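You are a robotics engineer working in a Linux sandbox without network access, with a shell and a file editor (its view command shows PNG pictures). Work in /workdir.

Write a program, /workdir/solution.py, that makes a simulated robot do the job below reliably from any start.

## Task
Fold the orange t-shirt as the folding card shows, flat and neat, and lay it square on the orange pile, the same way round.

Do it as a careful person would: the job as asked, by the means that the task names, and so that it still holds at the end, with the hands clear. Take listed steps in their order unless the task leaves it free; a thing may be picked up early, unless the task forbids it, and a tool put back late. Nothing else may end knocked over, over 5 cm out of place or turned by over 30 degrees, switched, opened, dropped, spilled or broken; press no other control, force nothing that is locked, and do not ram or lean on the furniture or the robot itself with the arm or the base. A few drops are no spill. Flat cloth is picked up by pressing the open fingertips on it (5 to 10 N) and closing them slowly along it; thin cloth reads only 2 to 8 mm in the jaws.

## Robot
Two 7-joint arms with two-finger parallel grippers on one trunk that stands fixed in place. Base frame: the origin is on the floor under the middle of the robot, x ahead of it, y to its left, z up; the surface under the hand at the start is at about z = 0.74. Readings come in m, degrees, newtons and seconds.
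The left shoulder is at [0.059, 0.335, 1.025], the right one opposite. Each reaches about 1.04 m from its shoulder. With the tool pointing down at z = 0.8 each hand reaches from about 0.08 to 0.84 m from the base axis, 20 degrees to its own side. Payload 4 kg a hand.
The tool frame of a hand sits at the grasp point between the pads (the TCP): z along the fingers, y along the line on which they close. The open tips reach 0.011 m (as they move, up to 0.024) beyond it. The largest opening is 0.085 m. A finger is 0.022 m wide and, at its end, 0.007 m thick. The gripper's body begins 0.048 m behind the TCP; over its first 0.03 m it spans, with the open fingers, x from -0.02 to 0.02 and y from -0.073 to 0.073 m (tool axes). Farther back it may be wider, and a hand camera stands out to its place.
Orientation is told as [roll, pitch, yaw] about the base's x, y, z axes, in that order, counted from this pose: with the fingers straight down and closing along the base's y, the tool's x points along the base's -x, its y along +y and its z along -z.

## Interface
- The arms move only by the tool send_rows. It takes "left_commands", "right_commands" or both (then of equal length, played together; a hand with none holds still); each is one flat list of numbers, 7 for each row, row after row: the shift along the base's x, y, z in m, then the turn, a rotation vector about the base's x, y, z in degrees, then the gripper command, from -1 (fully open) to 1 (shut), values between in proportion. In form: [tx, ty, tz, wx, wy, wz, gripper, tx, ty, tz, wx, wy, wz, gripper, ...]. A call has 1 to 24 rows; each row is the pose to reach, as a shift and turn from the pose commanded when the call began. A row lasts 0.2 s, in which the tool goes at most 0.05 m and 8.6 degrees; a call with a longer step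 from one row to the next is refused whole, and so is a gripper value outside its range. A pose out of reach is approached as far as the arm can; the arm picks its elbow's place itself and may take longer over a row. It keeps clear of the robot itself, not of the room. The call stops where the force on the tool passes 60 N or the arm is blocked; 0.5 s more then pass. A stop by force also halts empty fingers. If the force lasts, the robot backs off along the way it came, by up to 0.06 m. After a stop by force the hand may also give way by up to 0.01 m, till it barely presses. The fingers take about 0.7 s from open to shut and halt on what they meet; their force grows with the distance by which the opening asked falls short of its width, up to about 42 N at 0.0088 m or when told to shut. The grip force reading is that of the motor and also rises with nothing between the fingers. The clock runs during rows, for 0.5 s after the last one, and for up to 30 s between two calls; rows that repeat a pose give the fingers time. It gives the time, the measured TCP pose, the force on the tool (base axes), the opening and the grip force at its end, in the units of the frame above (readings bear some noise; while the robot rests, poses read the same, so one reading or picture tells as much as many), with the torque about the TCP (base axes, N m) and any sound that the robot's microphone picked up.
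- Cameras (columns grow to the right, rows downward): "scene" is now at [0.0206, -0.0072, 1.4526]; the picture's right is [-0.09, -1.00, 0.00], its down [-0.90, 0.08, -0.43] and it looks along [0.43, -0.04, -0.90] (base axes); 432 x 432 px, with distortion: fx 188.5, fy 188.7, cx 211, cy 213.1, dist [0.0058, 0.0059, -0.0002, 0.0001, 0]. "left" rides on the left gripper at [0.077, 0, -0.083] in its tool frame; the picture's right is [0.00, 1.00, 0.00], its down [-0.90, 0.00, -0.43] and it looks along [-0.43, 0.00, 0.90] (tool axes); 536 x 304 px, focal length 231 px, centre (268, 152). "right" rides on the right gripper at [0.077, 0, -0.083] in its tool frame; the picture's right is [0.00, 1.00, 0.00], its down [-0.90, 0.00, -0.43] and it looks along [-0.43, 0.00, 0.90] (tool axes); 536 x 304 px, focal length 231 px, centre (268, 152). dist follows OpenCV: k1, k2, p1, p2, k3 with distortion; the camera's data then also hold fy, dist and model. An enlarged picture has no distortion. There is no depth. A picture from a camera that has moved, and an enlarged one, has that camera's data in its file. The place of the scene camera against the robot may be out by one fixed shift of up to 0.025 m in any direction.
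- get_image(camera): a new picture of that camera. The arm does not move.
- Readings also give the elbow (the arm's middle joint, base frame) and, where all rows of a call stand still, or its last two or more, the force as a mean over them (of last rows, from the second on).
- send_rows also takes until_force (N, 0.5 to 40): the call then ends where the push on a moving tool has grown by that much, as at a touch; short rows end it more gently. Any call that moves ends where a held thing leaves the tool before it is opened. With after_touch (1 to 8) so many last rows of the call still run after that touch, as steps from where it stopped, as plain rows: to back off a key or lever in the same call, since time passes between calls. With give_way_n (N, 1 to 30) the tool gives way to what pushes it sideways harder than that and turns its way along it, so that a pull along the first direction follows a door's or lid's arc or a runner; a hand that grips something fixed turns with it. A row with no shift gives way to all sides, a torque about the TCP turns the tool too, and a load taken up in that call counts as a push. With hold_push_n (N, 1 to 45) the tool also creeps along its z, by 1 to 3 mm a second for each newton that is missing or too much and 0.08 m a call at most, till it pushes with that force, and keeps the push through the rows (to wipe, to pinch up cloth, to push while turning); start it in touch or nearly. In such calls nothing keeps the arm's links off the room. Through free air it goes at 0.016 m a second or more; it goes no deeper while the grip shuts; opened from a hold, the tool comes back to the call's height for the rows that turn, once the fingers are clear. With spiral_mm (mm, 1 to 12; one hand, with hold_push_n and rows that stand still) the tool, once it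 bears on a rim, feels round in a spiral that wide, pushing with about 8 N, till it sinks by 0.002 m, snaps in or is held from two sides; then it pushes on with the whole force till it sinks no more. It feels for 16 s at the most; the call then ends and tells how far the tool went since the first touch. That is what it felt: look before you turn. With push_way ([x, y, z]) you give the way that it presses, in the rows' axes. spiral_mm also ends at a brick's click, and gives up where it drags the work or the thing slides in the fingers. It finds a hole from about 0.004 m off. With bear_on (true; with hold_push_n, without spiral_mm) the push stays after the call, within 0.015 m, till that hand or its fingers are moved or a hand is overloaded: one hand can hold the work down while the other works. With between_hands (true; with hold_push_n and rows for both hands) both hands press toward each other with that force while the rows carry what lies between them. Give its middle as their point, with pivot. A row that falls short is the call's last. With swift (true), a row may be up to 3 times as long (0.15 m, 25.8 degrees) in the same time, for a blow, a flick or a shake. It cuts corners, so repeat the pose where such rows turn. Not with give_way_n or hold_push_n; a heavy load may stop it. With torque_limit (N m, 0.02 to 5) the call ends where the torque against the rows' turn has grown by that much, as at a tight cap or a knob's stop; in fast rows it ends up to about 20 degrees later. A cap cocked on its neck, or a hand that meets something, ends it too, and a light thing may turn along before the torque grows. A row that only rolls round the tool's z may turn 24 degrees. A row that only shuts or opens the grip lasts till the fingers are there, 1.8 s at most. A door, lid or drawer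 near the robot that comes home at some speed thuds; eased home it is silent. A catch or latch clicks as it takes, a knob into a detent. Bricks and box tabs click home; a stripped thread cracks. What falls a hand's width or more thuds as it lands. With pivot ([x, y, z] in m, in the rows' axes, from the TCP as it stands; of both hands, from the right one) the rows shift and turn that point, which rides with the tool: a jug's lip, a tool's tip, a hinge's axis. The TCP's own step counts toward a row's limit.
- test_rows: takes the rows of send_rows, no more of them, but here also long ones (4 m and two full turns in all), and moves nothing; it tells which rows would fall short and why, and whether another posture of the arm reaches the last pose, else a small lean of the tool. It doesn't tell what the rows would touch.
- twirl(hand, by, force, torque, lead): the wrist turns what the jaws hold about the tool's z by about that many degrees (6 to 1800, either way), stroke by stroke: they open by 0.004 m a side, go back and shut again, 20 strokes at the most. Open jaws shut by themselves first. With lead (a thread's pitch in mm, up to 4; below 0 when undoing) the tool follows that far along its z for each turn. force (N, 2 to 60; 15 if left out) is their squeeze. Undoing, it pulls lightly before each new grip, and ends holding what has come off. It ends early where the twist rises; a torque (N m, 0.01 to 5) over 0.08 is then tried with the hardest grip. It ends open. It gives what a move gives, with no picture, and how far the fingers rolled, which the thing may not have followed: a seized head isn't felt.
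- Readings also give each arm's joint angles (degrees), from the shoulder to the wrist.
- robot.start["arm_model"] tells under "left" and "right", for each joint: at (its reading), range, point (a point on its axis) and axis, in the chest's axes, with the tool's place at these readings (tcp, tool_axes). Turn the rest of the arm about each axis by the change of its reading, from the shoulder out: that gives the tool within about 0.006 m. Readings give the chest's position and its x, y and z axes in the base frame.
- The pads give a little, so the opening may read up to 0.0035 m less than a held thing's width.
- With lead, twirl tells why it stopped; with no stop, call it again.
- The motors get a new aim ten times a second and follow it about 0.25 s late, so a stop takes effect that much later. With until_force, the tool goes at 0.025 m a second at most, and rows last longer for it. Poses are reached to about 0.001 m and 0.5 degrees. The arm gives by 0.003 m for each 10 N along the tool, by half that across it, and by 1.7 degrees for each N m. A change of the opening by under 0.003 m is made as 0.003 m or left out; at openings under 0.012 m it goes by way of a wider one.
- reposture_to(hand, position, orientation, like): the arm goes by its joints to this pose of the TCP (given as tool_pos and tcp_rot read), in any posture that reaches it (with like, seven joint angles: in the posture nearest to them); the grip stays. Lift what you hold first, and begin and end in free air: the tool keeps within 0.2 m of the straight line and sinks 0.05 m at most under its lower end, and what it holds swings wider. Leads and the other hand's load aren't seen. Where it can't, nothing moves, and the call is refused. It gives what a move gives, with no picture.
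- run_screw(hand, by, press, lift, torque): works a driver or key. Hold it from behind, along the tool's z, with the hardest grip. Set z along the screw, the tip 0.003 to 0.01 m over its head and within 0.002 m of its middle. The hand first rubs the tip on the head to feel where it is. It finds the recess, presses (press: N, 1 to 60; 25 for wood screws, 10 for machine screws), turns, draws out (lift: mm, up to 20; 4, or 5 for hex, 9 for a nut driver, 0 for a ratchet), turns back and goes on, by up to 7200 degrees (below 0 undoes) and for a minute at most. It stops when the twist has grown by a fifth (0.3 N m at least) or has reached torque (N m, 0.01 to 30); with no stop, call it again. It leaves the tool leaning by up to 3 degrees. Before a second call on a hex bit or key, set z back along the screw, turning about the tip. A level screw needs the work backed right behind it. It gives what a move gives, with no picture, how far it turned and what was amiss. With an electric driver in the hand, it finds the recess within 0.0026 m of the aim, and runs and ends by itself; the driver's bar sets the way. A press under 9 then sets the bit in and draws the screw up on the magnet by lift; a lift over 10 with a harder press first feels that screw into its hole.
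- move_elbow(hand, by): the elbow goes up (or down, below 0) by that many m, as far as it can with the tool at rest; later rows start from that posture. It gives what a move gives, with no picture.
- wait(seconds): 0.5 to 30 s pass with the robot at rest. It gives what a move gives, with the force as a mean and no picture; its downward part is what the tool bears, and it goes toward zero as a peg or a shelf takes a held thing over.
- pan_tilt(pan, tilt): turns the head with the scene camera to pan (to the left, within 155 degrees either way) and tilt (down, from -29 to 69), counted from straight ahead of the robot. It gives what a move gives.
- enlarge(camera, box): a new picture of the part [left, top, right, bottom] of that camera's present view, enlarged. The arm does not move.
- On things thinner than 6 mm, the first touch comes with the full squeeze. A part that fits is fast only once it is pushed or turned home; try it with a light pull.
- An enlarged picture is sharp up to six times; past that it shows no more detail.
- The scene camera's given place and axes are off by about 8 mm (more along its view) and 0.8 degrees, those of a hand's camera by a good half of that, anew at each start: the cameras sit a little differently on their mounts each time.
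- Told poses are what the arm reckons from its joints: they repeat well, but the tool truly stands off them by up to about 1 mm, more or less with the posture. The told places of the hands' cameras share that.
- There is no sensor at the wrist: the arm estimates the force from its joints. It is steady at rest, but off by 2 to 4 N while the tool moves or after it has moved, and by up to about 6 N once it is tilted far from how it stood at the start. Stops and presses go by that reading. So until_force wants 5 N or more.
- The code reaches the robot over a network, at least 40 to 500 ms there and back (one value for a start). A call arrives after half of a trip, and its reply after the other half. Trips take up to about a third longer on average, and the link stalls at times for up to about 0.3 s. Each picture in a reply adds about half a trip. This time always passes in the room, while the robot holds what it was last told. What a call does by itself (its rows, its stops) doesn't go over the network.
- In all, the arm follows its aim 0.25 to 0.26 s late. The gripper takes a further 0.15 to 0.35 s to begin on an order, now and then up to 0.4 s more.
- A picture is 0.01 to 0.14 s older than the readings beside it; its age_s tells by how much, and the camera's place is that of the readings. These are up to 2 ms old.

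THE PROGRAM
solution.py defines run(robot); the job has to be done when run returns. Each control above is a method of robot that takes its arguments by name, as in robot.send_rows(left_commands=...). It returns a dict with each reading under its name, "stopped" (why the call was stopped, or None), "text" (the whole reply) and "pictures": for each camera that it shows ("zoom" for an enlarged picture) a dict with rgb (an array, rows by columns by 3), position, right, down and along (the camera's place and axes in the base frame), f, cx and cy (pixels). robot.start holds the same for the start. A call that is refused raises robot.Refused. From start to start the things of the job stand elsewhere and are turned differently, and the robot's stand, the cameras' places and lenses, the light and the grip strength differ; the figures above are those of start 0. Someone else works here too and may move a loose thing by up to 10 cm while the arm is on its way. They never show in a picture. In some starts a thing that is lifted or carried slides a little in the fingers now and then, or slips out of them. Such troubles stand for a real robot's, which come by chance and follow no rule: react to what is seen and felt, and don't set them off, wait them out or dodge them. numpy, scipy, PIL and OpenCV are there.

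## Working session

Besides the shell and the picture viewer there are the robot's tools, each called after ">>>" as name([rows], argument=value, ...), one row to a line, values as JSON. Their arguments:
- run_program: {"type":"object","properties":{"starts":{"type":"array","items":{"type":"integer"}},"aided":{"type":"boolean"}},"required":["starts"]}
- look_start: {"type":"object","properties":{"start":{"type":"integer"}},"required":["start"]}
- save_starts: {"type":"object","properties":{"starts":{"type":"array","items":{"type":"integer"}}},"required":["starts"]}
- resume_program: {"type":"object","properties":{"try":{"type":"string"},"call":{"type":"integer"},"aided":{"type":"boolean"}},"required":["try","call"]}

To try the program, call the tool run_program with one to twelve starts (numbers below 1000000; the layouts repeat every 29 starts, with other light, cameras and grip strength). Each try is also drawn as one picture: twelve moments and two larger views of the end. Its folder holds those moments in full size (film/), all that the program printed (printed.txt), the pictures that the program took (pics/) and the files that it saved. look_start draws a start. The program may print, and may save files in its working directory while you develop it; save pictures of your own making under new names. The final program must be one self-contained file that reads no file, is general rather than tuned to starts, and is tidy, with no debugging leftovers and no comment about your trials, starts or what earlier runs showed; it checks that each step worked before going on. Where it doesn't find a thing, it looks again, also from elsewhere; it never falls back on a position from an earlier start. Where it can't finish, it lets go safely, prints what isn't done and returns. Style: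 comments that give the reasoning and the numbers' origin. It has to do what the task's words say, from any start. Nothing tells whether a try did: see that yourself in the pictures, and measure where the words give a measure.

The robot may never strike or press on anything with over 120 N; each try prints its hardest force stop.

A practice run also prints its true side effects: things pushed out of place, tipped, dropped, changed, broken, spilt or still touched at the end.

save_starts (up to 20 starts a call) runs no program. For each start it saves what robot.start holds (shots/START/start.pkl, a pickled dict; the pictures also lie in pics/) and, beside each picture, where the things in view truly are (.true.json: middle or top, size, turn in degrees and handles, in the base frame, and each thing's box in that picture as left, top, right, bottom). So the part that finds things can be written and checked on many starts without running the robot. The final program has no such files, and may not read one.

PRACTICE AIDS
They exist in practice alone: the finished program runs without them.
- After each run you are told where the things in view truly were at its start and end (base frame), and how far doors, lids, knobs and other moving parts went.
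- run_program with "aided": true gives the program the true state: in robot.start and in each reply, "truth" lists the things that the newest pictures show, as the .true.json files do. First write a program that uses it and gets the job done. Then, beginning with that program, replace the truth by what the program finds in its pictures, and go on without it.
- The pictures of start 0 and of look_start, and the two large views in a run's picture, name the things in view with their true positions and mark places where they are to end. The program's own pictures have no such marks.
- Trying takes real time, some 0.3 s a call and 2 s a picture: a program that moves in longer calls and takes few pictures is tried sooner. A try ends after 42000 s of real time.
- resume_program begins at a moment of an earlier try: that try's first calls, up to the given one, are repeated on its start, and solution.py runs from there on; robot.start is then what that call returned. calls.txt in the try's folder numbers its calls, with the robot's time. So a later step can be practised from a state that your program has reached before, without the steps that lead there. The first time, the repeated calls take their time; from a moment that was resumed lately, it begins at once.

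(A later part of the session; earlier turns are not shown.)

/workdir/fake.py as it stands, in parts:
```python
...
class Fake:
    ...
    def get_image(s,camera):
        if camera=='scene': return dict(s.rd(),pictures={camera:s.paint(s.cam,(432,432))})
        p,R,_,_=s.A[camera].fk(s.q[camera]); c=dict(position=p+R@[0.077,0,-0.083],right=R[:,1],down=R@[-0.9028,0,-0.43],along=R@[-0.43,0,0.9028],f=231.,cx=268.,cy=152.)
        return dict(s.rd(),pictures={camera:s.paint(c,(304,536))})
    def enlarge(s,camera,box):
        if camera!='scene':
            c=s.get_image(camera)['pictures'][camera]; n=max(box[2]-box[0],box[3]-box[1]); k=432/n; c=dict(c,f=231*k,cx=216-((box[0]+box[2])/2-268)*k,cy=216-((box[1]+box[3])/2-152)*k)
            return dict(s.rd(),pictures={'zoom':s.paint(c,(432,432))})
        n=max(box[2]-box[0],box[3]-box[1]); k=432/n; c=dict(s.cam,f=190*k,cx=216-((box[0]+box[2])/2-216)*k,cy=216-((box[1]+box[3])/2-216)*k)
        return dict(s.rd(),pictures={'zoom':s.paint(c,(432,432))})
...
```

```bash
cd /workdir; sed -n 800,1175p solution.py
```

```text
        def rake(along, up):
            return {"right": Pose(shirt.at(along, 0, up - 0.011), R, 0.08)}     # the open tips are that short

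        start = min(0.29, LENGTH - 2 * missing - 0.02)
        rig.move(pin(0.08))
        rig.move({**pin(0.03), **rake(start, 0.09)})
        rig.move({**pin(0.015), **rake(start, 0.03)}, {**pin(0.006), **rake(start, height + 0.004)})
        rig.play({"left": [rig.pose("left")] * 3}, hold_push_n=5, bear_on=True)
        # A flap weighs next to nothing: 6 N means that a finger has caught in a wrinkle, so back out.
        if rig.feel(rake(start + 0.01, height), rake(0.39, height + 0.002), rake(LENGTH + 0.03, 0.035), force=6):
            rig.shift(["right"], -shirt.along * 0.04 + UP * 0.004, -shirt.along * 0.07 + UP * 0.03)

    def turn_face_down(self):
        for _ in range(3):
            self.flip()
            patch = self.look()
            if patch.print is None:
                break
        else:
            raise Trouble("the shirt still lies face up")
        # Wrinkles take up to 0.02 out of the outline; 0.03 missing at the collar is a fold. The first
        # sweep passes over the wrinkles, the second goes lower.
        along, across = shirt_outline()
        for height in (0.016, 0.01, None):
            self.shirt = fit_shirt(patch, 180)
            misfit = patch.outside(self.shirt.at(along, across))
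            missing = misfit[(np.abs(across) < 0.1) & (along > 0.3)].max()
            if np.median(np.abs(misfit)) > 0.015:
                raise Trouble("the shirt does not lie spread out")
            if missing < 0.03:
                return
            if height is None:
                raise Trouble("the collar lies folded over")
            self.open_collar(missing, height)
            patch = self.look()

    # -- 2: sides and sleeves in

    def swing_side(self, side, limits):
        """Swing one side (1: the shirt frame's left) over by its hem corner and its cuff. `limits` tells
        where the shirt's sides lie folded already."""
        rig = self.rig
        cuff_hand, hem_hand = HANDS[::-side]    # the arm on that side takes the cuff, which lies farther out
        grips = {hem_hand: CORNER_GRIP, cuff_hand: CUFF_GRIP}
        # A fold, pressed flat, reaches about 0.011 beyond its line, so the lines lie that far inside the
        # card's half width; a little more at the hem, which is to end hidden under the shoulders.
        half_hem, half_top = FOLD_LINE - 0.014, FOLD_LINE - 0.011

        def plan(patch):
            shirt = self.shirt = fit_shirt(patch, self.shirt.yaw, *limits, hint=self.shirt)
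            out = side * shirt.across
            # The hem hand stands its finger's half width and 0.007 more up the side from the corner.
            corner = shirt.local(patch.farthest(out - shirt.along, shirt.at(0, side * HALF_BODY)))[0] + 0.018
            cuff = patch.farthest(out + 0.3 * shirt.along, shirt.at(0.33, side * 0.25))
            edges = {hem_hand: shirt.at(corner, side * patch.reach(shirt.at(corner + 0.005), out)),
                     cuff_hand: cuff - 0.004 * shirt.along}
            # Edges and fold lines count toward this side. The first fold goes by the middles of hem and
            # collar (0.003 out: the second flap will draw it in). The second sets the width at the hem,
            # and at the top shares any error between the width and the collar's being in the middle.
            hem, top = (side * patch.sides(shirt, *alongs)[::side] for alongs in ((0.03, 0.07), (0.36, 0.39)))
            collar = side * collar_middle(patch, shirt)
            if limits[0] == -1:
                lines = {hem_hand: hem.mean() + half_hem, cuff_hand: collar + half_top + 0.003}
            else:
                lines = {hem_hand: hem[0] + 2 * half_hem, cuff_hand: (collar + top[0] + 3 * half_top) / 2}
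            bites = {hand: self.bite(hand, edges[hand], -out, grips[hand], 180, -20 * (hand == hem_hand))
                     for hand in HANDS}
            return bites, (shirt, edges, lines)

        shirt, edges, lines = self.take(plan, self.pinch)
        # Each hand goes on a half ellipse about its fold line, 0.7 as high as a circle so that the flap
        # stays slack and drags nothing, and ends above the layers under it. The stiff hem corner is taken
        # a little farther and tipped over by 25; the sleeve, which reaches the far fold, a little less far.
        extra = {hem_hand: 0.004, cuff_hand: -0.007}
        end_height = {hem_hand: 0.019, cuff_hand: 0.014}
        shares = np.linspace(0.1, 1, 12)
        path = [{} for _ in shares]
        for hand in HANDS:
            start = rig.pose(hand)
            gripped = side * shirt.local(edges[hand])[1] - grips[hand].depth
            radius = max(0, gripped - lines[hand].clip(0.06, 0.1) + extra[hand])
            for stop, share in zip(path, shares):
                tip = start.tip - side * shirt.across * radius * (1 - np.cos(np.pi * share))
                tip[2] = TABLE + 0.7 * radius * np.sin(np.pi * share) + 0.002 + end_height[hand] * share
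                stop[hand] = Pose(tip, turn(shirt.along, side * 25 * share * (hand == hem_hand)) @ start.R, 0)
        # Past the top of the swing a flap that slips falls the right way, so there is no going back.
        if self.carry(path[:5]):
            rig.move(*path[5:])
            self.let_go(-side * shirt.across * 0.018)
            self.middle = shirt.at(CENTROID)

    def fold_side(self, side, limits):
        """A side counts as folded once it is over half way in from the body's edge to the fold line."""
        for _ in range(3):
            self.swing_side(side, limits)
            if (side * self.shirt.local(self.look().outline)[:, 1]).max() < FOLD_LINE + 0.045:
                return
        raise Trouble("a side of the shirt would not stay folded")

    def draw_left(self, by):
        """Draw the shirt toward the robot's left by the side that is folded already."""
        def plan(patch):
            shirt = self.shirt = fit_shirt(patch, self.shirt.yaw, -FOLD_LINE, 1, hint=self.shirt)
            return {hand: self.bite(hand, shirt.at(along, -patch.reach(shirt.at(along), -shirt.across)),
                                    shirt.across, CUFF_GRIP, 180, roll)
                    for hand, along, roll in (("left", 0.35, 0), ("right", 0.05, -20))}, None

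        self.take(plan, self.pinch)
        self.rig.shift(HANDS, UP * 0.008 + LEFT * 0.01, UP * 0.008 + LEFT * by)
        self.let_go(LEFT * 0.018)
        self.shirt = Frame(self.shirt.origin + LEFT * by, self.shirt.yaw)
        self.middle = self.middle + LEFT * by

    def fold_sides(self):
        """First the side next to the pile, which frees room there. If the shirt then lies so far right that
        the left arm cannot reach the other hem corner (0.85 from its shoulder, leaning) or the right
        elbow would near the wall, it is drawn into that room, keeping a hand's width off the pile."""
        self.fold_side(-1, (-1, 1))
        y = self.shirt.origin[1]
        ahead, aside, _ = self.shirt.at(0, HALF_BODY) - self.rig.arms["left"].shoulder
        wanted = max(-aside - np.sqrt(max(0, 0.85 ** 2 - ahead ** 2)), -0.045 - y)
        if wanted > 0.02:
            room = self.look_at_pile().outline[:, 1].min() - FOLD_LINE - 0.065 - y
            self.draw_left(min(wanted + 0.015, room))
        self.fold_side(1, (-FOLD_LINE, 1))

    # -- 3: hem to collar

    def swing_hem(self):
        """Swing the hem over onto the collar."""
        rig, grip = self.rig, HEM_GRIP
        wide = 0.058    # off the middle: on the folded-in flaps, with room for both hands between

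        def collar_end(patch, strip):
            """The collar's tips along the strip, and the strip's middle at the shoulders."""
            collar = strip.local(patch.outline)[:, 0].max()
            return np.array([collar, patch.sides(strip, collar - 0.05, collar - 0.07, collar - 0.09).mean()])

        def plan(patch):
            strip = fit_strip(patch, self.shirt.yaw, 0.17)
            middle = patch.sides(strip, -0.19, -0.17).mean()
            bites = {}
            for hand, side in SIDE.items():
                hem = patch.reach(strip.at(0, middle - side * wide), -strip.along)
                bites[hand] = self.bite(hand, strip.at(-hem, middle - side * wide), strip.along, grip)
            # Shutting, the fingers draw the whole strip back by about half their opening.
            return bites, (strip, collar_end(patch, strip) - [grip.opening / 2, 0])

        def path(shares, collar, middle):
            """A flat half ellipse, as for the sides, that ends on the layers at the collar. The hem's edge
            lies the bite's depth beyond the fingers. It goes 0.008 past the collar, since the grip on the
            fold will draw it back by some 0.02."""
            last = collar - grip.depth + 0.008
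            radius = (last - first) / 2
            return [{hand: Pose(strip.at(first + radius * (1 - np.cos(np.pi * share)),
                                         aside + share * (middle - aside) - side * wide,
                                         0.65 * radius * np.sin(np.pi * share) + 0.004 + 0.02 * share),
                                closing_along(strip.along, -90 * side), 0) for hand, side in SIDE.items()}
                    for share in shares]

        strip, end = self.take(plan, self.pinch, 0.006, 0.26)
        self.shirt = strip
        first, aside, _ = np.mean([strip.local(rig.pose(hand).tip) for hand in HANDS], 0)
        if not self.carry(path(np.linspace(0.08, 0.43, 6), *end), step=0.045):
            return
        # Half way, see where the collar truly is by now. An answer 0.03 off means that a hand hides it.
        near = strip.at(end[0] - 0.085)
        for patch in Plan(rig.zoom(near, 0.16), near, 0.2, TABLE + 0.006).things()[:1]:
            now = collar_end(patch, strip)
            if np.abs(now - end).max() < 0.03:
                end = now
        rig.move(*path(np.linspace(0.5, 1, 8), *end), step=0.045)
        self.let_go(strip.along * 0.018, 0.035)
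        self.middle = strip.at(end[0] - FOLDED[0] / 2)

    def fold_hem(self):
        """A strip that still has nearly its whole length is swung again; one folded must be near 0.22."""
        for _ in range(3):
            self.swing_hem()
            length = np.ptp(self.shirt.local(self.look(0.011, 0.26).outline)[:, 0])
            if length < 0.85 * LENGTH:
                break
        if length > FOLDED[0] + 0.05:
            raise Trouble("the hem did not come to the collar")

    def crease_sides(self):
        """Press the side folds, which are still round and would unroll at the shoulders once the packet
        hangs. The presses lie 0.01 inside the edges and a fingertip's spread apart; they spare the last
        fold, whose loop the fingers have to slide under."""
        rig = self.rig
        patch = self.look(0.011, 0.17)
        packet = fit_strip(patch, self.shirt.yaw, 0.07)
        collar = packet.local(patch.outline)[:, 0].max()

        def at(along, up):      # each wrist leans 12 to its own side, clear of the other
            return {hand: Pose(packet.at(along, edge + side * 0.01, up),
                               turn(packet.along, side * 12) @ closing_along(packet.along, -90 * side), 0.012)
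                    for (hand, side), edge in zip(SIDE.items(), patch.sides(packet, along))}

        for along in collar - np.arange(0.045, 0.14, 0.03):
            rig.move(at(along, 0.05), at(along, 0.025), at(along, 0.012))
            rig.play({hand: [rig.pose(hand)] * 5 for hand in HANDS}, hold_push_n=CREASE_FORCE)
            rig.move(at(along, 0.05))

    # -- 4: turn over, pile

    def on_fold(self, frame, along, up, pitch):
        """Both hands on the packet's fold, fingers pointing ahead by `pitch`, or as near that as both reach."""
        def poses(degrees):
            return {hand: Pose(frame.at(along, side * SCOOP.wide, up),
                               frame.R @ turn(LEFT, -degrees) @ turn(AHEAD, -side * SCOOP.roll) @ upright(-90), 0)
                    for hand, side in SIDE.items()}

        return min((poses(degrees) for degrees in sorted(range(-45, 81, 5), key=lambda d: abs(d - pitch))),
                   key=lambda option: sum(self.rig.arms[hand].strain(*option[hand][:2]) for hand in HANDS))

    def lift_packet(self):
        """Lift the folded shirt by its fold till it hangs higher than the pile, and give its length."""
        rig = self.rig

        def plan(patch):
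            packet = fit_strip(patch, self.shirt.yaw, 0.07)
            folds = {hand: patch.reach(packet.at(0, -side * SCOOP.wide), -packet.along) for hand, side in SIDE.items()}
            length = packet.local(patch.outline)[:, 0].max() + np.mean(list(folds.values()))
            slope, half, poses = np.radians(SCOOP.tilt), SCOOP.opening / 2, {}
            for hand, side in SIDE.items():
                R = turn(np.cross(packet.along, UP), SCOOP.tilt) @ closing_along(packet.along, -90)
                R = turn(R[:, 1], -side * SCOOP.roll) @ R
                # The lower finger's back corner (it is 0.007 thick) is on the table.
                tip = packet.at(SCOOP.under - folds[hand] + half * np.cos(slope), -side * SCOOP.wide,
                                (half + 0.007) * np.sin(slope) + HALF_FINGER * abs(R[2, 0]))
                poses[hand] = Pose(tip + R[:, 2] * TIP_RETREAT * (SCOOP.opening / FULL_OPENING) ** 2, R, SCOOP.opening)
            return poses, (packet, length)

        def scoop(poses):
            """Come down 0.012 before the fold, slide in bearing lightly on the table, and shut."""
            slide = self.shirt.along * (SCOOP.under + 0.012)
            rig.move(*({hand: pose._replace(tip=pose.tip - share * slide + UP * up) for hand, pose in poses.items()}
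                       for share, up in ((1, 0.04), (1, 0.012), (1, 0.002), (1, -0.001), (0.67, -0.001),
                                         (0.33, -0.001), (0, -0.001))))
            rig.play({hand: [rig.pose(hand)._replace(opening=opening) for opening in (SCOOP.opening / 2, 0)]
                      for hand in HANDS})

        for _ in range(3):
            packet, length = self.take(plan, scoop, 0.011, 0.17)
            drop = length - SCOOP.depth
            # Up over the open end, which stays where it lies; the fingers swing from back to ahead meanwhile.
            here = Frame([*(rig.pose("left").tip + rig.pose("right").tip)[:2] / 2, TABLE], packet.yaw - 180)
            path = [self.on_fold(here, *stop) for stop in (
                (-0.015, 0.05, -30), (-0.04, 0.13, -20), (-0.06, drop + 0.02, 10),
                (-0.04, PILE_HEIGHT + drop + CLEARANCE, 25))]
            if self.carry(path[:1], path[1:], step=0.035):
                return length
        raise Trouble("the folded shirt would not stay in the fingers")

    def collar_error(self):
        """How far the laid shirt's collar end is from its place on the pile, (along, across), as the right
        hand's camera sees it from just above. Zero if the neck cannot be made out. The neck need not be
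        quite in the middle, so across the pile the shoulder's edge, of which one is in view, counts too."""
        rig, pile = self.rig, self.pile
        view = rig.picture("right").corrected(rig.errors["right"])
        for patch in Plan(view, pile.at(0.05), 0.15, pile.origin[2] + 0.012).things()[:1]:
            neck = find_neck(patch, pile)
            if neck is not None:
                edge = patch.sides(pile, neck[0] - 0.045, neck[0] - 0.03)[0]
                return np.array([neck[0] + LENGTH - NECK - FOLDED[0] / 2, (neck[1] + edge + FOLD_LINE) / 2])
        return np.zeros(2)

    def lay_packet(self, length, seen):
        """Set the hanging packet's open end on the pile's collar end and lay it back: so it comes down
        turned over. It never hangs quite straight, so the collar is looked at before the hands let go,
        and if it is off by over half of what the card allows, the packet is lifted and laid again."""
        rig = self.rig
        # Laid flat, the fold lies 0.052 beyond the fingertips: their depth, and the loop's bulge.
        far, end, drop = FOLDED[0] / 2, 0.052 - length / 2, length - SCOOP.depth
        # Straight down till the end bears on the pile, then back and down as the packet unrolls. The hands
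        # stop 0.045 above the pile, the loop's own height: any lower would press a crease into the front.
        stops = ((far, drop + CLEARANCE, 25), (far, drop, 25), (far - 0.035, drop - 0.035, 20),
                 (end + 0.07, 0.085, 15), (end + 0.018, 0.058, 15), (end, 0.045, 10))
        # Where the collar would land if the hands went by the pile alone; as a rule a little to the left.
        error = np.array([0, 0.008])

        def path():
            """The stops, shifted along the pile and turned to cancel the error. The pivot lies 0.05 behind
            the pile, so that the fold goes a little aside instead of coming out much aslant."""
            pivot = -far - 0.05
            skew = error[1] / (far - pivot)
            frame = Frame(self.pile.at(-error[0], skew * pivot), self.pile.yaw - np.degrees(skew))
            return [self.on_fold(frame, *stop) for stop in stops]

        seen = self.follow_pile(seen)
        rig.move(path()[0])
        self.follow_pile(seen)
        for last in (False, False, True):
            if not rig.both_hold():
                raise Trouble("the folded shirt slipped from a hand")
            rig.move(*path(), step=0.03)
            off = self.collar_error()
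            if last or np.abs(off).max() < ALLOWED / 2 or not rig.both_hold():
                break
            rig.move(*path()[-2::-1], step=0.03)
            error += 0.8 * off    # not all of it, since a part is chance
        # Open only enough to free the cloth, and draw the fingers straight back off the fold.
        rig.shift(HANDS, np.zeros(3), opening=0.03)
        poses = {hand: rig.pose(hand) for hand in HANDS}
        rig.move(*({hand: pose._replace(tip=pose.tip - back * pose.R[:, 2] + UP * up) for hand, pose in poses.items()}
                   for back, up in ((0.045, 0.003), (0.06, 0.05))), step=0.02)
        rig.rest()

    def turn_onto_pile(self):
        self.measure_pile()
        self.rig.rest()
        seen = self.look_at_pile()
        self.lay_packet(self.lift_packet(), seen)

    def pat_flat(self):
        """The sleeves and the fold puff the shirt up, and friction holds it flatter once it has been
        pressed. Four rows of pats, the fingertips spread evenly across, go down to the layers' own
        thickness or to a light push. A shirt stands 0.045 high at most, so the hand travels at 0.055."""
        rig, pile = self.rig, self.pile
        R = closing_along(pile.across, -135)

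        def at(along, across, up):
            return {"left": Pose(pile.at(along, across, up), R, FOLDED[1] / 4)}

        spots = [(along, side * FOLDED[1] / 4) for along in (0.055, 0.01, -0.035, -0.08) for side in (-1, 1)]
        for spot in spots:
            rig.move(at(*spot, 0.055), at(*spot, 0.025))
            rig.feel(at(*spot, 0.004), force=10)
            rig.move(at(*spot, 0.055))
        rig.rest()

    def check_pile(self):
        """Seen from above, the front must show, centred, and no edge may stand out beyond the card's limit."""
        patch = self.look_at_pile(from_above=True, height=PILE_HEIGHT + 0.008)
        self.rig.rest()
        if patch.print is None:
            raise Trouble("the shirt's front does not show on top")
        rim = self.pile.local(patch.outline)[:, :2]
        off = max(*(np.abs(rim).max(0) - FOLDED / 2), abs(self.pile.local(patch.print)[1]))
        if off > ALLOWED:
            raise Trouble(f"the shirt lies {1000 * off:.0f} mm off the pile's edges")

    def give_up(self):
        """Bring any cloth down to just over the pile's height, let it go and take the hands away."""
        rig = self.rig
        if 0 in rig.asked.values():
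            lowest = min(rig.pose(hand).tip[2] for hand in HANDS)
            rig.shift(HANDS, -UP * max(0, lowest - TABLE - PILE_HEIGHT - 0.04))
            self.let_go(opening=0.04)
        rig.rest()


def run(robot):
    job = Job(robot)
    steps = (("find the shirt and its pile", job.search), ("check the cameras", job.calibrate),
             ("turn the shirt face down", job.turn_face_down), ("fold sides and sleeves in", job.fold_sides),
             ("fold the hem to the collar", job.fold_hem), ("crease the sides", job.crease_sides),
             ("turn it over onto the pile", job.turn_onto_pile), ("pat it flat", job.pat_flat),
             ("have it lie square on the pile", job.check_pile))
    for number, (_, step) in enumerate(steps):
        try:
            step()
        except (Trouble, robot.Refused) as trouble:
            print(f"Not done: {', '.join(name for name, _ in steps[number:])} ({trouble}).")
            try:
                job.give_up()
            except (Trouble, robot.Refused) as more:
                print(f"The hands could not be brought clear ({more}).")
            return
    print("The shirt is folded and lies square on its pile.")
```

View /workdir/runs/037_start210/film.png

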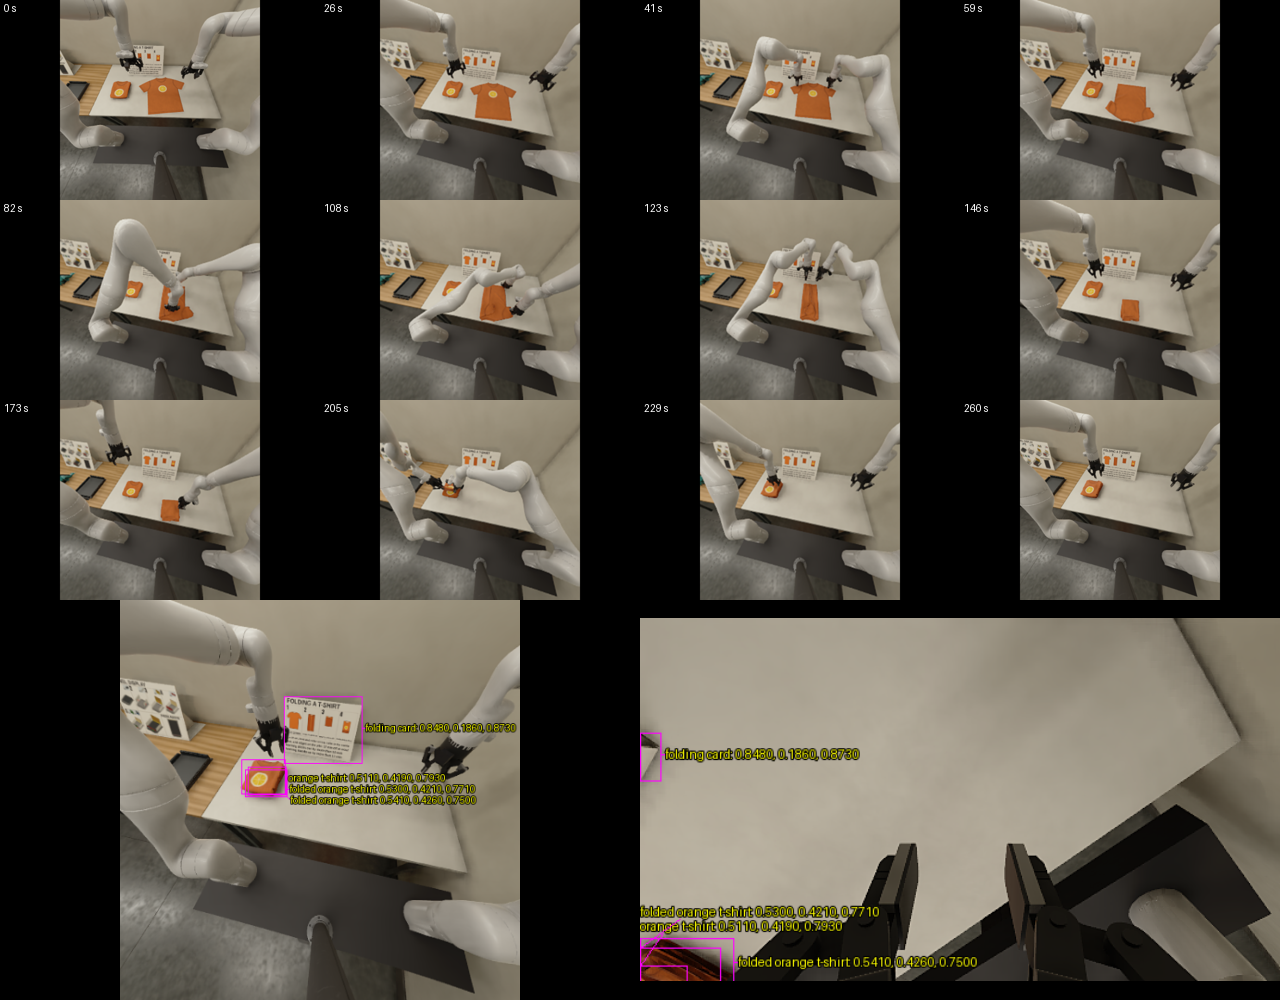

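```bash
cd /workdir; ls runs | sed 's/_start.*//' | uniq -c | tr '\n' ';'; echo; find runs -name '*true*' | head; cat mkres.py; echo ------; cat judge.py; echo ------; cat mkfinal.py; echo -----; cat dev.py | head -120; nproc
```

```text
      1 003;      1 004;      4 005;      7 006;      1 007;      1 008;     10 009;     11 010;     12 011;     12 012;     12 013;     12 014;      1 015;      1 016;     12 017;      1 018;      1 019;      1 020;      1 021;      1 022;      1 023;     12 024;      1 025;      1 026;     12 027;     12 028;     12 029;     12 030;      1 035;     12 036;     12 037;
# mkres.py RUN START 'dict(...)' [step]: build solution.py for a resume
import sys,pickle,base64,os,numpy as np
run,s,var=sys.argv[1:4]; step=sys.argv[4] if len(sys.argv)>4 else 'Job.turn_onto_pile'
st=pickle.load(open(f'shots/{int(s)%29}/start.pkl','rb'))
import json
start=json.loads(json.dumps({k:st[k] for k in ('arm_model','chest position')},default=lambda a:a.tolist()))
E={k:v.tolist() for k,v in pickle.load(open(f'runs/{run}_start{s}/errors.pkl','rb')).items()}
b=base64.b64encode(pickle.dumps(dict(start=start,errors=E),protocol=2)).decode()
src=open('sol.py').read()+open('dev.py').read().replace("job.rig.errors=st['errors']","job.rig.errors={k:np.array(v) for k,v in st['errors'].items()}")+open('var.py').read()
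open('solution.py','w').write(src+f'\nSTATE="{b}"\nRESUME={var}\nRESUME_STEP={step}\n')
------
import numpy as np
D={169:([0.473,0.425,0.793],[0.59,0.396,0.783],[0.48,0.423],-103,[[0.56,0.434],[0.539,0.353]]),
170:([0.39,0.429,0.793],[0.505,0.43,0.783],[0.403,0.428],-88,[[0.485,0.465],[0.49,0.407]]),
171:([0.503,0.427,0.793],[0.614,0.459,0.783],[0.509,0.429],-75,[[0.591,0.488],[0.595,0.413]]),
172:([0.515,0.452,0.792],[0.638,0.453,0.773],[0.52,0.449],-89,[[0.591,0.517],[0.581,0.437]]),
173:([0.442,0.494,0.793],[0.547,0.443,0.783],[0.446,0.49],-112,[[0.546,0.491],[0.516,0.424]]),
174:([0.457,0.464,0.793],[0.557,0.404,0.783],[0.463,0.46],-121,[[0.559,0.436],[0.52,0.389]]),
175:([0.498,0.362,0.794],[0.615,0.355,0.783],[0.509,0.36],-90,[[0.595,0.393],[0.59,0.331]]),
176:([0.478,0.364,0.793],[0.577,0.316,0.785],[0.49,0.355],-114,[[0.582,0.341],[0.56,0.293]]),
177:([0.359,0.364,0.793],[0.474,0.347,0.783],[0.368,0.358],-98,[[0.458,0.378],[0.453,0.321]]),
178:([0.361,0.456,0.793],[0.472,0.411,0.783],[0.377,0.449],-108,[[0.457,0.447],[0.439,0.406]]),
179:([0.426,0.461,0.793],[0.546,0.433,0.781],[0.432,0.456],-100,[[0.513,0.487],[0.489,0.409]]),
180:([0.38,0.52,0.793],[0.496,0.513,0.783],[0.386,0.521],-92,[[0.477,0.561],[0.461,0.49]])}
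for s,(m,n,p,y,h) in D.items():
    a=np.radians(y+90); R=np.array([[np.cos(a),-np.sin(a)],[np.sin(a),np.cos(a)]])
    L=lambda q:((np.array(q)[...,:2]-p)@R*1000).round().astype(int)
    print(s,'middle',L(m),'neck',L(n),'neck z',n[2],'hem',L(h).tolist())
------
# strip the logging hooks from sol.py -> final.py
import re
s=open('sol.py').read().replace('def note(*a):\n    pass\n\n\n','')
s=''.join(l for l in s.splitlines(True) if not re.match(r'\s*note\(',l))
assert 'note' not in s
open('final.py','w').write(s); print(len(s.splitlines()),'lines, longest',max(map(len,s.splitlines())))
-----

# ---- practice overlay
import time, pickle
T0=time.time(); JOB=None; LOG=[]
class Stop(BaseException): pass
def fmt(x):
    if isinstance(x,str): return x
    a=np.asarray(x,float)
    return ' '.join('%.3f'%v if abs(v)<1 else '%.1f'%v for v in a.ravel())
def true_pile():
    t=TP[0]; return Frame([*t['centre'][:2],0.782],(t['yaw']+270)%360-180)
TP=[None]
def note(*a):
    rig=JOB.rig; line=' '.join(fmt(x) for x in a)
    if a[0]=='unpatted': rig.zoom(JOB.pile_middle,0.17)
    t=truth()
    if a[0] in ('flipped','strip','packet') and t: line+=' top '+fmt(t['top_z'])
    if a[0]=='pile' and truth('folded orange t-shirt'): TP[0]=truth('folded orange t-shirt'); line+=' | true '+fmt([*true_pile().origin[:2],true_pile().yaw])
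    if a[0] in ('result','unpatted') and t and TP[0]:
        L=true_pile().local; line+='\n[%d 0 0] done '%CALLS[0]+' '.join(fmt(x) for x in (t['top_z'],'neck',L(np.array(t['neck'])),'corners',L(np.array(t['corners']))[:,:2]))
    LOG.append('[%d %.0f %.0f] %s'%(CALLS[0],rig.now['clock'],time.time()-T0,line))
    if a[0]=='shirt': pickle.dump(rig.errors,open('errors.pkl','wb'))
    if a[0] in ('skew','hang') and t and TP[0]:
        l,r=(rig.pose(h).tip for h in HANDS); d=l-r; L=Frame((l+r)/2,np.degrees(np.arctan2(d[1],d[0]))-90).local
        LOG.append('[%d 0 0] t%s neck %s hem %s'%(CALLS[0],a[0],fmt(L(np.array(t['neck']))),fmt(L(np.array(t['own_corners'][:2])))))
    if a[0]=='laid' and t and TP[0]:
        L=true_pile().local; LOG.append('[%d 0 0] tlaid neck %s hem %s'%(CALLS[0],fmt(L(np.array(t['neck']))),fmt(L(np.array(t['own_corners'][:2])))))
    open('log.txt','w').write('\n'.join(LOG)+'\n')
def truth(name='orange t-shirt'):
    ts=[t for t in JOB.rig.now.get('truth',[]) if t['name']==name]
    return max(ts,key=lambda t:t['centre'][2]) if ts else None
CALLS=[0]; _call=Rig.call
def call(self,name,**k):
    CALLS[0]+=1; return _call(self,name,**k)
Rig.call=call
_search=Job.search
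def search(self):
    global JOB
    JOB=self; _search(self)
Job.search=search
_run=run
def run(robot):
    global JOB
    if robot.start['clock']>5:
        import base64
        st=pickle.loads(base64.b64decode(STATE)); start=dict(st['start']); start.update({k:v for k,v in robot.start.items()})
        class R:
            def __getattr__(s,k): return start if k=='start' else getattr(robot,k)
        JOB=job=Job(R()); job.rig.errors=st['errors']; job.rig.scene=job.rig.picture('scene'); job.rig.asked={h:0.04 for h in HANDS}
        job.middle=np.array(truth()['centre']); job.pile_middle=np.array(truth('folded orange t-shirt')['centre']); job.shirt=Frame([0,0,TABLE],181)
        try: RESUME_STEP(job); job.rig.zoom(job.pile_middle,0.17)
        except Trouble as t: print('TROUBLE',t)
        print('\n'.join(LOG)); return
    _run(robot)
    JOB.rig.zoom(JOB.pile_middle if JOB.pile else np.array([0.5,0.1,0]),0.17 if JOB.pile else 0.45)
2
```

```bash
cd /workdir; for s in $(seq 205 216); do echo $s $(tail -1 runs/037_start$s/calls.txt) "|" $(cat runs/037_start$s/printed.txt); done; python3 -c "
import json,glob
f=sorted(glob.glob('shots/*/pics/*scene.true.json')+glob.glob('shots/*/*scene.true.json'))[0]; print(f); print(open(f).read()[:1800])"
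```

```text
205 134 282.6 s send_rows | The shirt is folded and lies square on its pile.
206 130 250.6 s send_rows | The shirt is folded and lies square on its pile.
207 127 279.3 s send_rows | The shirt is folded and lies square on its pile.
208 129 276.7 s send_rows | The shirt is folded and lies square on its pile.
209 127 244.8 s send_rows | The shirt is folded and lies square on its pile.
210 130 260.4 s send_rows | The shirt is folded and lies square on its pile.
211 127 256.7 s send_rows | The shirt is folded and lies square on its pile.
212 133 271.7 s send_rows | The shirt is folded and lies square on its pile.
213 129 251.9 s send_rows | The shirt is folded and lies square on its pile.
214 129 284.1 s send_rows | The shirt is folded and lies square on its pile.
215 131 250.2 s send_rows | The shirt is folded and lies square on its pile.
216 130 240.0 s send_rows | The shirt is folded and lies square on its pile.
shots/0/pics/000_scene.true.json
{"time_s": 0.0, "things": [{"name": "orange t-shirt", "centre": [0.521, 0.037, 0.742], "corners": [[0.282, 0.193, 0.742], [0.298, -0.14, 0.742], [0.648, -0.209, 0.743], [0.623, 0.294, 0.742]], "top_z": 0.749, "own_corners": [[0.282, 0.193, 0.742], [0.298, -0.14, 0.742], [0.648, -0.209, 0.743], [0.623, 0.294, 0.742]], "lies_open": 1.0, "neck": [0.724, 0.047, 0.742], "box": [134, 144, 242, 232]}, {"name": "folded orange t-shirt", "centre": [0.463, 0.46, 0.771], "size": [0.189, 0.229, 0.021], "yaw": -121.0, "tilt": 0, "foot_top_z": [0.761, 0.782], "box": [56, 172, 121, 224]}, {"name": "folded orange t-shirt", "centre": [0.471, 0.463, 0.75], "size": [0.189, 0.229, 0.021], "yaw": -123.0, "tilt": 0, "foot_top_z": [0.738, 0.762], "box": [88, 174, 123, 224]}, {"name": "folding card", "centre": [0.845, 0.199, 0.873], "size": [0.42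, 0.173, 0.265], "yaw": -87.0, "tilt": 0, "foot_top_z": [0.74, 1.005], "box": [90, 64, 198, 149]}]}
```

```bash
cd /workdir; cp final.py final_037.py; cp sol.py sol_037.py
cat > measure.py <<'E'
import numpy as np, json
def run(robot):
    r = robot.get_image(camera="scene")
    T = r["truth"]
    s = [t for t in T if t["name"] == "orange t-shirt"][0]
    p = max((t for t in T if t["name"].startswith("folded")), key=lambda t: t["centre"][2])
    a = np.radians(p["yaw"] + 90); R = np.array([[np.cos(a), -np.sin(a)], [np.sin(a), np.cos(a)]])
    L = lambda q: ((np.array(q)[..., :2] - p["centre"][:2]) @ R * 1000).round().astype(int).tolist()
    print("clock", r.get("clock"), json.dumps(s)); print(json.dumps(p))
    print("top_z", s["top_z"], "pile", p["foot_top_z"], "centre", L(s["centre"]), "neck", L(s["neck"]), "corners", L(s["corners"]), "own", L(s["own_corners"]))
    b = s["box"]
    robot.enlarge(camera="scene", box=[b[0] - 12, b[1] - 12, b[2] + 12, b[3] + 12])
E
cp measure.py solution.py
```

```text
(no output)
```

>>> resume_program(try="037_start210", call=130, aided=true)

```text
start 210: the program crashed; ended at 261 s after 1 calls; force stops 0; side effects: none; picture: runs/038_start210/film.png
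truly, at the start (base frame, m): orange t-shirt middle [0.514, -0.027, 0.742], its own corners (two of the hem, then the upper outer ends) [[0.265, 0.112, 0.742], [0.303, -0.219, 0.742], [0.657, -0.265, 0.743], [0.599, 0.237, 0.743]], the middle of its top edge [0.716, -0.004, 0.742], 100% lying open; folded orange t-shirt middle [0.53, 0.421, 0.771], turned -88.0 degrees; folded orange t-shirt middle [0.541, 0.426, 0.75], turned -90.0 degrees; folding card middle [0.848, 0.186, 0.873], turned -91.0 degrees
truly, at the end (base frame, m): orange t-shirt middle [0.511, 0.419, 0.793], its own corners (two of the hem, then the upper outer ends) [[0.611, 0.435, 0.791], [0.613, 0.394, 0.789], [0.529, 0.464, 0.79], [0.542, 0.404, 0.794]], the middle of its top edge [0.622, 0.435, 0.789], 26% lying open; folded orange t-shirt middle [0.53, 0.421, 0.771], turned -88.0 degrees; folded orange t-shirt middle [0.541, 0.426, 0.75], turned -90.0 degrees; folding card middle [0.848, 0.186, 0.873], turned -91.0 degrees
clock None {"name": "orange t-shirt", "centre": [0.511, 0.419, 0.793], "corners": [[0.413, 0.501, 0.793], [0.416, 0.338, 0.797], [0.617, 0.34, 0.798], [0.611, 0.516, 0.789]], "top_z": 0.811, "own_corners": [[0.611, 0.435, 0.791], [0.613, 0.394, 0.789], [0.529, 0.464, 0.79], [0.542, 0.404, 0.794]], "lies_open": 0.26, "neck": [0.622, 0.435, 0.789]}
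{"name": "folded orange t-shirt", "centre": [0.53, 0.421, 0.771], "size": [0.189, 0.229, 0.021], "yaw": -88.0, "tilt": 0, "foot_top_z": [0.761, 0.782]}
top_z 0.811 pile [0.761, 0.782] centre [-19, -1] neck [92, 11] corners [[-114, 84], [-117, -79], [84, -84], [84, 92]] own [[81, 11], [82, -30], [1, 43], [11, -17]]
Traceback (most recent call last):
  File "solution.py", line 11, in run
    b = s["box"]
        ~^^^^^^^
KeyError: 'box'
```

```bash
cd /workdir; cp final.py solution.py
```

```text
(no output)
```

```bash
cd /workdir; cmp solution.py final.py && cmp solution.py runs/037_start216/solution.py && echo "solution.py is the version of batch 037"
# measuring overlay: acts only in a resumed run, so the file still does the job from a normal start
cat > measure.py <<'E'


_run = run


def run(robot):
    if robot.start["clock"] < 5:
        return _run(robot)
    T = robot.get_image(camera="scene")["truth"]
    s = [t for t in T if t["name"] == "orange t-shirt"][0]
    p = max((t for t in T if t["name"].startswith("folded")), key=lambda t: t["centre"][2])
    a = np.radians(p["yaw"] + 90); R = np.array([[np.cos(a), -np.sin(a)], [np.sin(a), np.cos(a)]])
    L = lambda q: ((np.array(q)[..., :2] - p["centre"][:2]) @ R * 1000).round().astype(int).tolist()
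    print("top_z", s["top_z"], "pile", p["foot_top_z"], "centre", L(s["centre"]), "neck", L(s["neck"]), "corners", L(s["corners"]))
E
cat final.py measure.py > solution.py; python3 -c "import ast;ast.parse(open('solution.py').read())" && echo ok
```

```text
solution.py is the version of batch 037
ok
```

>>> resume_program(try="037_start208", call=129, aided=true)

```text
start 208: the program ran to its end; ended at 277 s after 1 calls; force stops 0; side effects: none; picture: runs/039_start208/film.png
truly, at the start (base frame, m): orange t-shirt middle [0.476, -0.013, 0.742], its own corners (two of the hem, then the upper outer ends) [[0.235, 0.14, 0.742], [0.255, -0.192, 0.742], [0.605, -0.258, 0.743], [0.576, 0.246, 0.743]], the middle of its top edge [0.679, -0.001, 0.742], 100% lying open; folded orange t-shirt middle [0.432, 0.456, 0.771], turned -100.0 degrees; folded orange t-shirt middle [0.442, 0.454, 0.75], turned -103.0 degrees
truly, at the end (base frame, m): orange t-shirt middle [0.439, 0.459, 0.793], its own corners (two of the hem, then the upper outer ends) [[0.521, 0.46, 0.79], [0.499, 0.416, 0.793], [0.495, 0.484, 0.791], [0.482, 0.431, 0.795]], the middle of its top edge [0.55, 0.447, 0.774], 27% lying open; folded orange t-shirt middle [0.432, 0.456, 0.771], turned -100.0 degrees; folded orange t-shirt middle [0.442, 0.454, 0.75], turned -103.0 degrees; folding card middle [0.811, 0.218, 0.873], turned -90.0 degrees
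top_z 0.813 pile [0.761, 0.782] centre [6, 4] neck [118, 12] corners [[-95, -77], [118, -74], [114, 93], [-95, 78]]
```

>>> resume_program(try="037_start212", call=133, aided=true)

```text
start 212: the program ran to its end; ended at 272 s after 1 calls; force stops 0; side effects: none; picture: runs/040_start212/film.png
truly, at the start (base frame, m): orange t-shirt middle [0.519, -0.02, 0.742], its own corners (two of the hem, then the upper outer ends) [[0.273, 0.124, 0.742], [0.304, -0.207, 0.742], [0.657, -0.261, 0.743], [0.61, 0.242, 0.743]], the middle of its top edge [0.721, -0.001, 0.742], 100% lying open; folded orange t-shirt middle [0.459, 0.366, 0.771], turned -81.0 degrees; folded orange t-shirt middle [0.47, 0.377, 0.75], turned -84.0 degrees; folding card middle [0.836, 0.287, 0.873], turned -85.0 degrees
truly, at the end (base frame, m): orange t-shirt middle [0.446, 0.361, 0.793], its own corners (two of the hem, then the upper outer ends) [[0.54, 0.392, 0.789], [0.544, 0.356, 0.79], [0.472, 0.413, 0.79], [0.481, 0.335, 0.794]], the middle of its top edge [0.556, 0.389, 0.784], 26% lying open; folded orange t-shirt middle [0.459, 0.366, 0.771], turned -81.0 degrees; folded orange t-shirt middle [0.47, 0.377, 0.75], turned -84.0 degrees; folding card middle [0.836, 0.287, 0.873], turned -85.0 degrees
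top_z 0.811 pile [0.761, 0.782] centre [-14, -3] neck [99, 8] corners [[-109, 80], [-111, -84], [94, -79], [84, 94]]
```

>>> resume_program(try="037_start215", call=131, aided=true)

```text
start 215: the program ran to its end; ended at 250 s after 1 calls; force stops 0; side effects: none; picture: runs/041_start215/film.png
truly, at the start (base frame, m): orange t-shirt middle [0.472, 0.021, 0.742], its own corners (two of the hem, then the upper outer ends) [[0.227, 0.166, 0.742], [0.256, -0.165, 0.742], [0.608, -0.221, 0.743], [0.564, 0.282, 0.743]], the middle of its top edge [0.674, 0.038, 0.742], 100% lying open; folded orange t-shirt middle [0.521, 0.421, 0.771], turned -100.0 degrees; folded orange t-shirt middle [0.531, 0.419, 0.75], turned -103.0 degrees; folding card middle [0.789, 0.285, 0.873], turned -94.0 degrees
truly, at the end (base frame, m): orange t-shirt middle [0.521, 0.419, 0.793], its own corners (two of the hem, then the upper outer ends) [[0.626, 0.432, 0.787], [0.607, 0.366, 0.788], [0.55, 0.451, 0.79], [0.546, 0.396, 0.793]], the middle of its top edge [0.634, 0.401, 0.781], 27% lying open; folded orange t-shirt middle [0.521, 0.421, 0.771], turned -100.0 degrees; folded orange t-shirt middle [0.531, 0.419, 0.75], turned -103.0 degrees; folding card middle [0.789, 0.285, 0.873], turned -94.0 degrees
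top_z 0.81 pile [0.761, 0.782] centre [0, -2] neck [115, 0] corners [[-97, -87], [108, -88], [115, 72], [-93, 82]]
```

```bash
cd /workdir; cp final.py solution.py
```

```text
(no output)
```

```bash
cd /workdir; cat final.py measure.py > solution.py
```

```text
(no output)
```

>>> resume_program(try="037_start207", call=127, aided=true)

```text
start 207: the program ran to its end; ended at 280 s after 1 calls; force stops 0; side effects: none; picture: runs/042_start207/film.png
truly, at the start (base frame, m): orange t-shirt middle [0.46, 0.084, 0.742], its own corners (two of the hem, then the upper outer ends) [[0.219, 0.237, 0.742], [0.239, -0.096, 0.742], [0.59, -0.161, 0.743], [0.559, 0.343, 0.743]], the middle of its top edge [0.663, 0.096, 0.742], 100% lying open; folded orange t-shirt middle [0.377, 0.449, 0.771], turned -108.0 degrees; folded orange t-shirt middle [0.387, 0.45, 0.75], turned -110.0 degrees; folding card middle [0.783, 0.234, 0.873], turned -92.0 degrees
truly, at the end (base frame, m): orange t-shirt middle [0.369, 0.452, 0.794], its own corners (two of the hem, then the upper outer ends) [[0.465, 0.454, 0.793], [0.445, 0.405, 0.793], [0.4, 0.468, 0.794], [0.401, 0.424, 0.795]], the middle of its top edge [0.479, 0.417, 0.783], 26% lying open; folded orange t-shirt middle [0.377, 0.448, 0.771], turned -108.0 degrees; folded orange t-shirt middle [0.387, 0.45, 0.75], turned -110.0 degrees; folding card middle [0.783, 0.234, 0.873], turned -92.0 degrees
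top_z 0.814 pile [0.761, 0.782] centre [-9, 1] neck [107, 2] corners [[-109, -83], [104, -69], [97, 91], [-105, 77]]
```

>>> resume_program(try="037_start209", call=127, aided=true)

```text
start 209: the program ran to its end; ended at 245 s after 1 calls; force stops 0; side effects: none; picture: runs/043_start209/film.png
truly, at the start (base frame, m): orange t-shirt middle [0.439, 0.003, 0.742], its own corners (two of the hem, then the upper outer ends) [[0.199, 0.157, 0.742], [0.217, -0.176, 0.742], [0.567, -0.243, 0.743], [0.54, 0.26, 0.743]], the middle of its top edge [0.642, 0.013, 0.742], 100% lying open; folded orange t-shirt middle [0.386, 0.521, 0.771], turned -92.0 degrees; folded orange t-shirt middle [0.396, 0.522, 0.75], turned -95.0 degrees; folding card middle [0.808, 0.194, 0.873], turned -90.0 degrees
truly, at the end (base frame, m): orange t-shirt middle [0.392, 0.52, 0.794], its own corners (two of the hem, then the upper outer ends) [[0.487, 0.548, 0.787], [0.477, 0.495, 0.783], [0.417, 0.545, 0.79], [0.422, 0.505, 0.795]], the middle of its top edge [0.502, 0.507, 0.778], 26% lying open; folded orange t-shirt middle [0.386, 0.521, 0.771], turned -92.0 degrees; folded orange t-shirt middle [0.396, 0.522, 0.75], turned -95.0 degrees; folding card middle [0.808, 0.194, 0.873], turned -90.0 degrees
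top_z 0.814 pile [0.761, 0.782] centre [6, -1] neck [116, -10] corners [[-93, -85], [108, -88], [116, 70], [-89, 84]]
```

>>> resume_program(try="037_start211", call=127, aided=true)

```text
start 211: the program ran to its end; ended at 257 s after 1 calls; force stops 0; side effects: none; picture: runs/044_start211/film.png
truly, at the start (base frame, m): orange t-shirt middle [0.523, -0.084, 0.742], its own corners (two of the hem, then the upper outer ends) [[0.282, 0.068, 0.742], [0.302, -0.264, 0.742], [0.653, -0.329, 0.743], [0.623, 0.174, 0.743]], the middle of its top edge [0.726, -0.072, 0.742], 100% lying open; folded orange t-shirt middle [0.495, 0.34, 0.771], turned -81.0 degrees; folded orange t-shirt middle [0.506, 0.351, 0.75], turned -84.0 degrees
truly, at the end (base frame, m): orange t-shirt middle [0.492, 0.344, 0.793], its own corners (two of the hem, then the upper outer ends) [[0.583, 0.395, 0.788], [0.591, 0.327, 0.787], [0.531, 0.372, 0.789], [0.507, 0.321, 0.802]], the middle of its top edge [0.604, 0.366, 0.783], 27% lying open; folded orange t-shirt middle [0.495, 0.34, 0.771], turned -81.0 degrees; folded orange t-shirt middle [0.506, 0.351, 0.75], turned -84.0 degrees
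top_z 0.811 pile [0.761, 0.782] centre [-2, 4] neck [112, 9] corners [[-102, 86], [-101, -78], [111, -71], [104, 89]]
```

```bash
cd /workdir; cp final.py solution.py
```

```text
(no output)
```

```bash
cd /workdir; cat final.py measure.py > solution.py
```

```text
(no output)
```

>>> resume_program(try="037_start213", call=129, aided=true)

```text
start 213: the program ran to its end; ended at 252 s after 1 calls; force stops 0; side effects: none; picture: runs/045_start213/film.png
truly, at the start (base frame, m): orange t-shirt middle [0.477, -0.113, 0.742], its own corners (two of the hem, then the upper outer ends) [[0.232, 0.032, 0.742], [0.261, -0.3, 0.742], [0.614, -0.354, 0.743], [0.568, 0.148, 0.743]], the middle of its top edge [0.679, -0.095, 0.742], 100% lying open; folded orange t-shirt middle [0.469, 0.413, 0.771], turned -81.0 degrees; folding card middle [0.783, 0.125, 0.873], turned -91.0 degrees; folded orange t-shirt middle [0.48, 0.425, 0.75], turned -83.0 degrees
truly, at the end (base frame, m): orange t-shirt middle [0.461, 0.413, 0.793], its own corners (two of the hem, then the upper outer ends) [[0.551, 0.461, 0.791], [0.559, 0.414, 0.789], [0.453, 0.475, 0.79], [0.481, 0.401, 0.795]], the middle of its top edge [0.574, 0.428, 0.783], 26% lying open; folded orange t-shirt middle [0.469, 0.413, 0.771], turned -81.0 degrees; folded orange t-shirt middle [0.48, 0.425, 0.75], turned -83.0 degrees; folding card middle [0.783, 0.125, 0.873], turned -91.0 degrees
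top_z 0.812 pile [0.761, 0.782] centre [-8, 1] neck [106, -2] corners [[-105, 83], [-97, -91], [108, -73], [97, 87]]
```

>>> resume_program(try="037_start214", call=129, aided=true)

```text
start 214: the program ran to its end; ended at 285 s after 1 calls; force stops 0; side effects: none; picture: runs/046_start214/film.png
truly, at the start (base frame, m): orange t-shirt middle [0.466, -0.029, 0.742], its own corners (two of the hem, then the upper outer ends) [[0.24, 0.144, 0.742], [0.23, -0.189, 0.742], [0.573, -0.285, 0.743], [0.588, 0.22, 0.743]], the middle of its top edge [0.669, -0.035, 0.742], 100% lying open; folded orange t-shirt middle [0.368, 0.364, 0.771], turned -95.0 degrees; folded orange t-shirt middle [0.378, 0.362, 0.75], turned -97.0 degrees; folding card middle [0.802, 0.211, 0.873], turned -93.0 degrees
truly, at the end (base frame, m): orange t-shirt middle [0.356, 0.361, 0.794], its own corners (two of the hem, then the upper outer ends) [[0.453, 0.373, 0.787], [0.44, 0.331, 0.794], [0.39, 0.376, 0.789], [0.386, 0.339, 0.794]], the middle of its top edge [0.471, 0.35, 0.783], 26% lying open; folded orange t-shirt middle [0.368, 0.364, 0.771], turned -95.0 degrees; folded orange t-shirt middle [0.378, 0.362, 0.75], turned -97.0 degrees; folding card middle [0.802, 0.211, 0.873], turned -93.0 degrees
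top_z 0.811 pile [0.761, 0.782] centre [-12, -4] neck [104, -5] corners [[-113, -81], [97, -83], [104, 75], [-112, 73]]
```

>>> resume_program(try="037_start216", call=130, aided=true)

```text
start 216: the program ran to its end; ended at 240 s after 1 calls; force stops 0; side effects: none; picture: runs/047_start216/film.png
truly, at the start (base frame, m): orange t-shirt middle [0.548, 0.078, 0.742], its own corners (two of the hem, then the upper outer ends) [[0.306, 0.229, 0.742], [0.328, -0.104, 0.742], [0.679, -0.167, 0.743], [0.646, 0.337, 0.743]], the middle of its top edge [0.751, 0.091, 0.742], 100% lying open; folded orange t-shirt middle [0.553, 0.465, 0.771], turned -68.0 degrees; folded orange t-shirt middle [0.561, 0.473, 0.75], turned -71.0 degrees
truly, at the end (base frame, m): orange t-shirt middle [0.551, 0.461, 0.793], its own corners (two of the hem, then the upper outer ends) [[0.636, 0.535, 0.787], [0.653, 0.471, 0.788], [0.568, 0.492, 0.79], [0.581, 0.456, 0.794]], the middle of its top edge [0.656, 0.498, 0.784], 26% lying open; folded orange t-shirt middle [0.553, 0.465, 0.771], turned -68.0 degrees; folded orange t-shirt middle [0.561, 0.473, 0.75], turned -71.0 degrees; folding card middle [0.908, 0.231, 0.873], turned -89.0 degrees
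top_z 0.814 pile [0.761, 0.782] centre [-3, -3] neck [108, -8] corners [[-96, 82], [-106, -81], [95, -96], [106, 82]]
```

```bash
cd /workdir; cp final.py solution.py; cmp solution.py runs/037_start216/solution.py && echo "solution.py is the version of batch 037"; grep -nE "open\(|truth|pickle|note\(|imwrite|start [0-9]|print\(" solution.py
```

```text
solution.py is the version of batch 037
1164:            print(f"Not done: {', '.join(name for name, _ in steps[number:])} ({trouble}).")
1168:                print(f"The hands could not be brought clear ({more}).")
1170:    print("The shirt is folded and lies square on its pile.")
```

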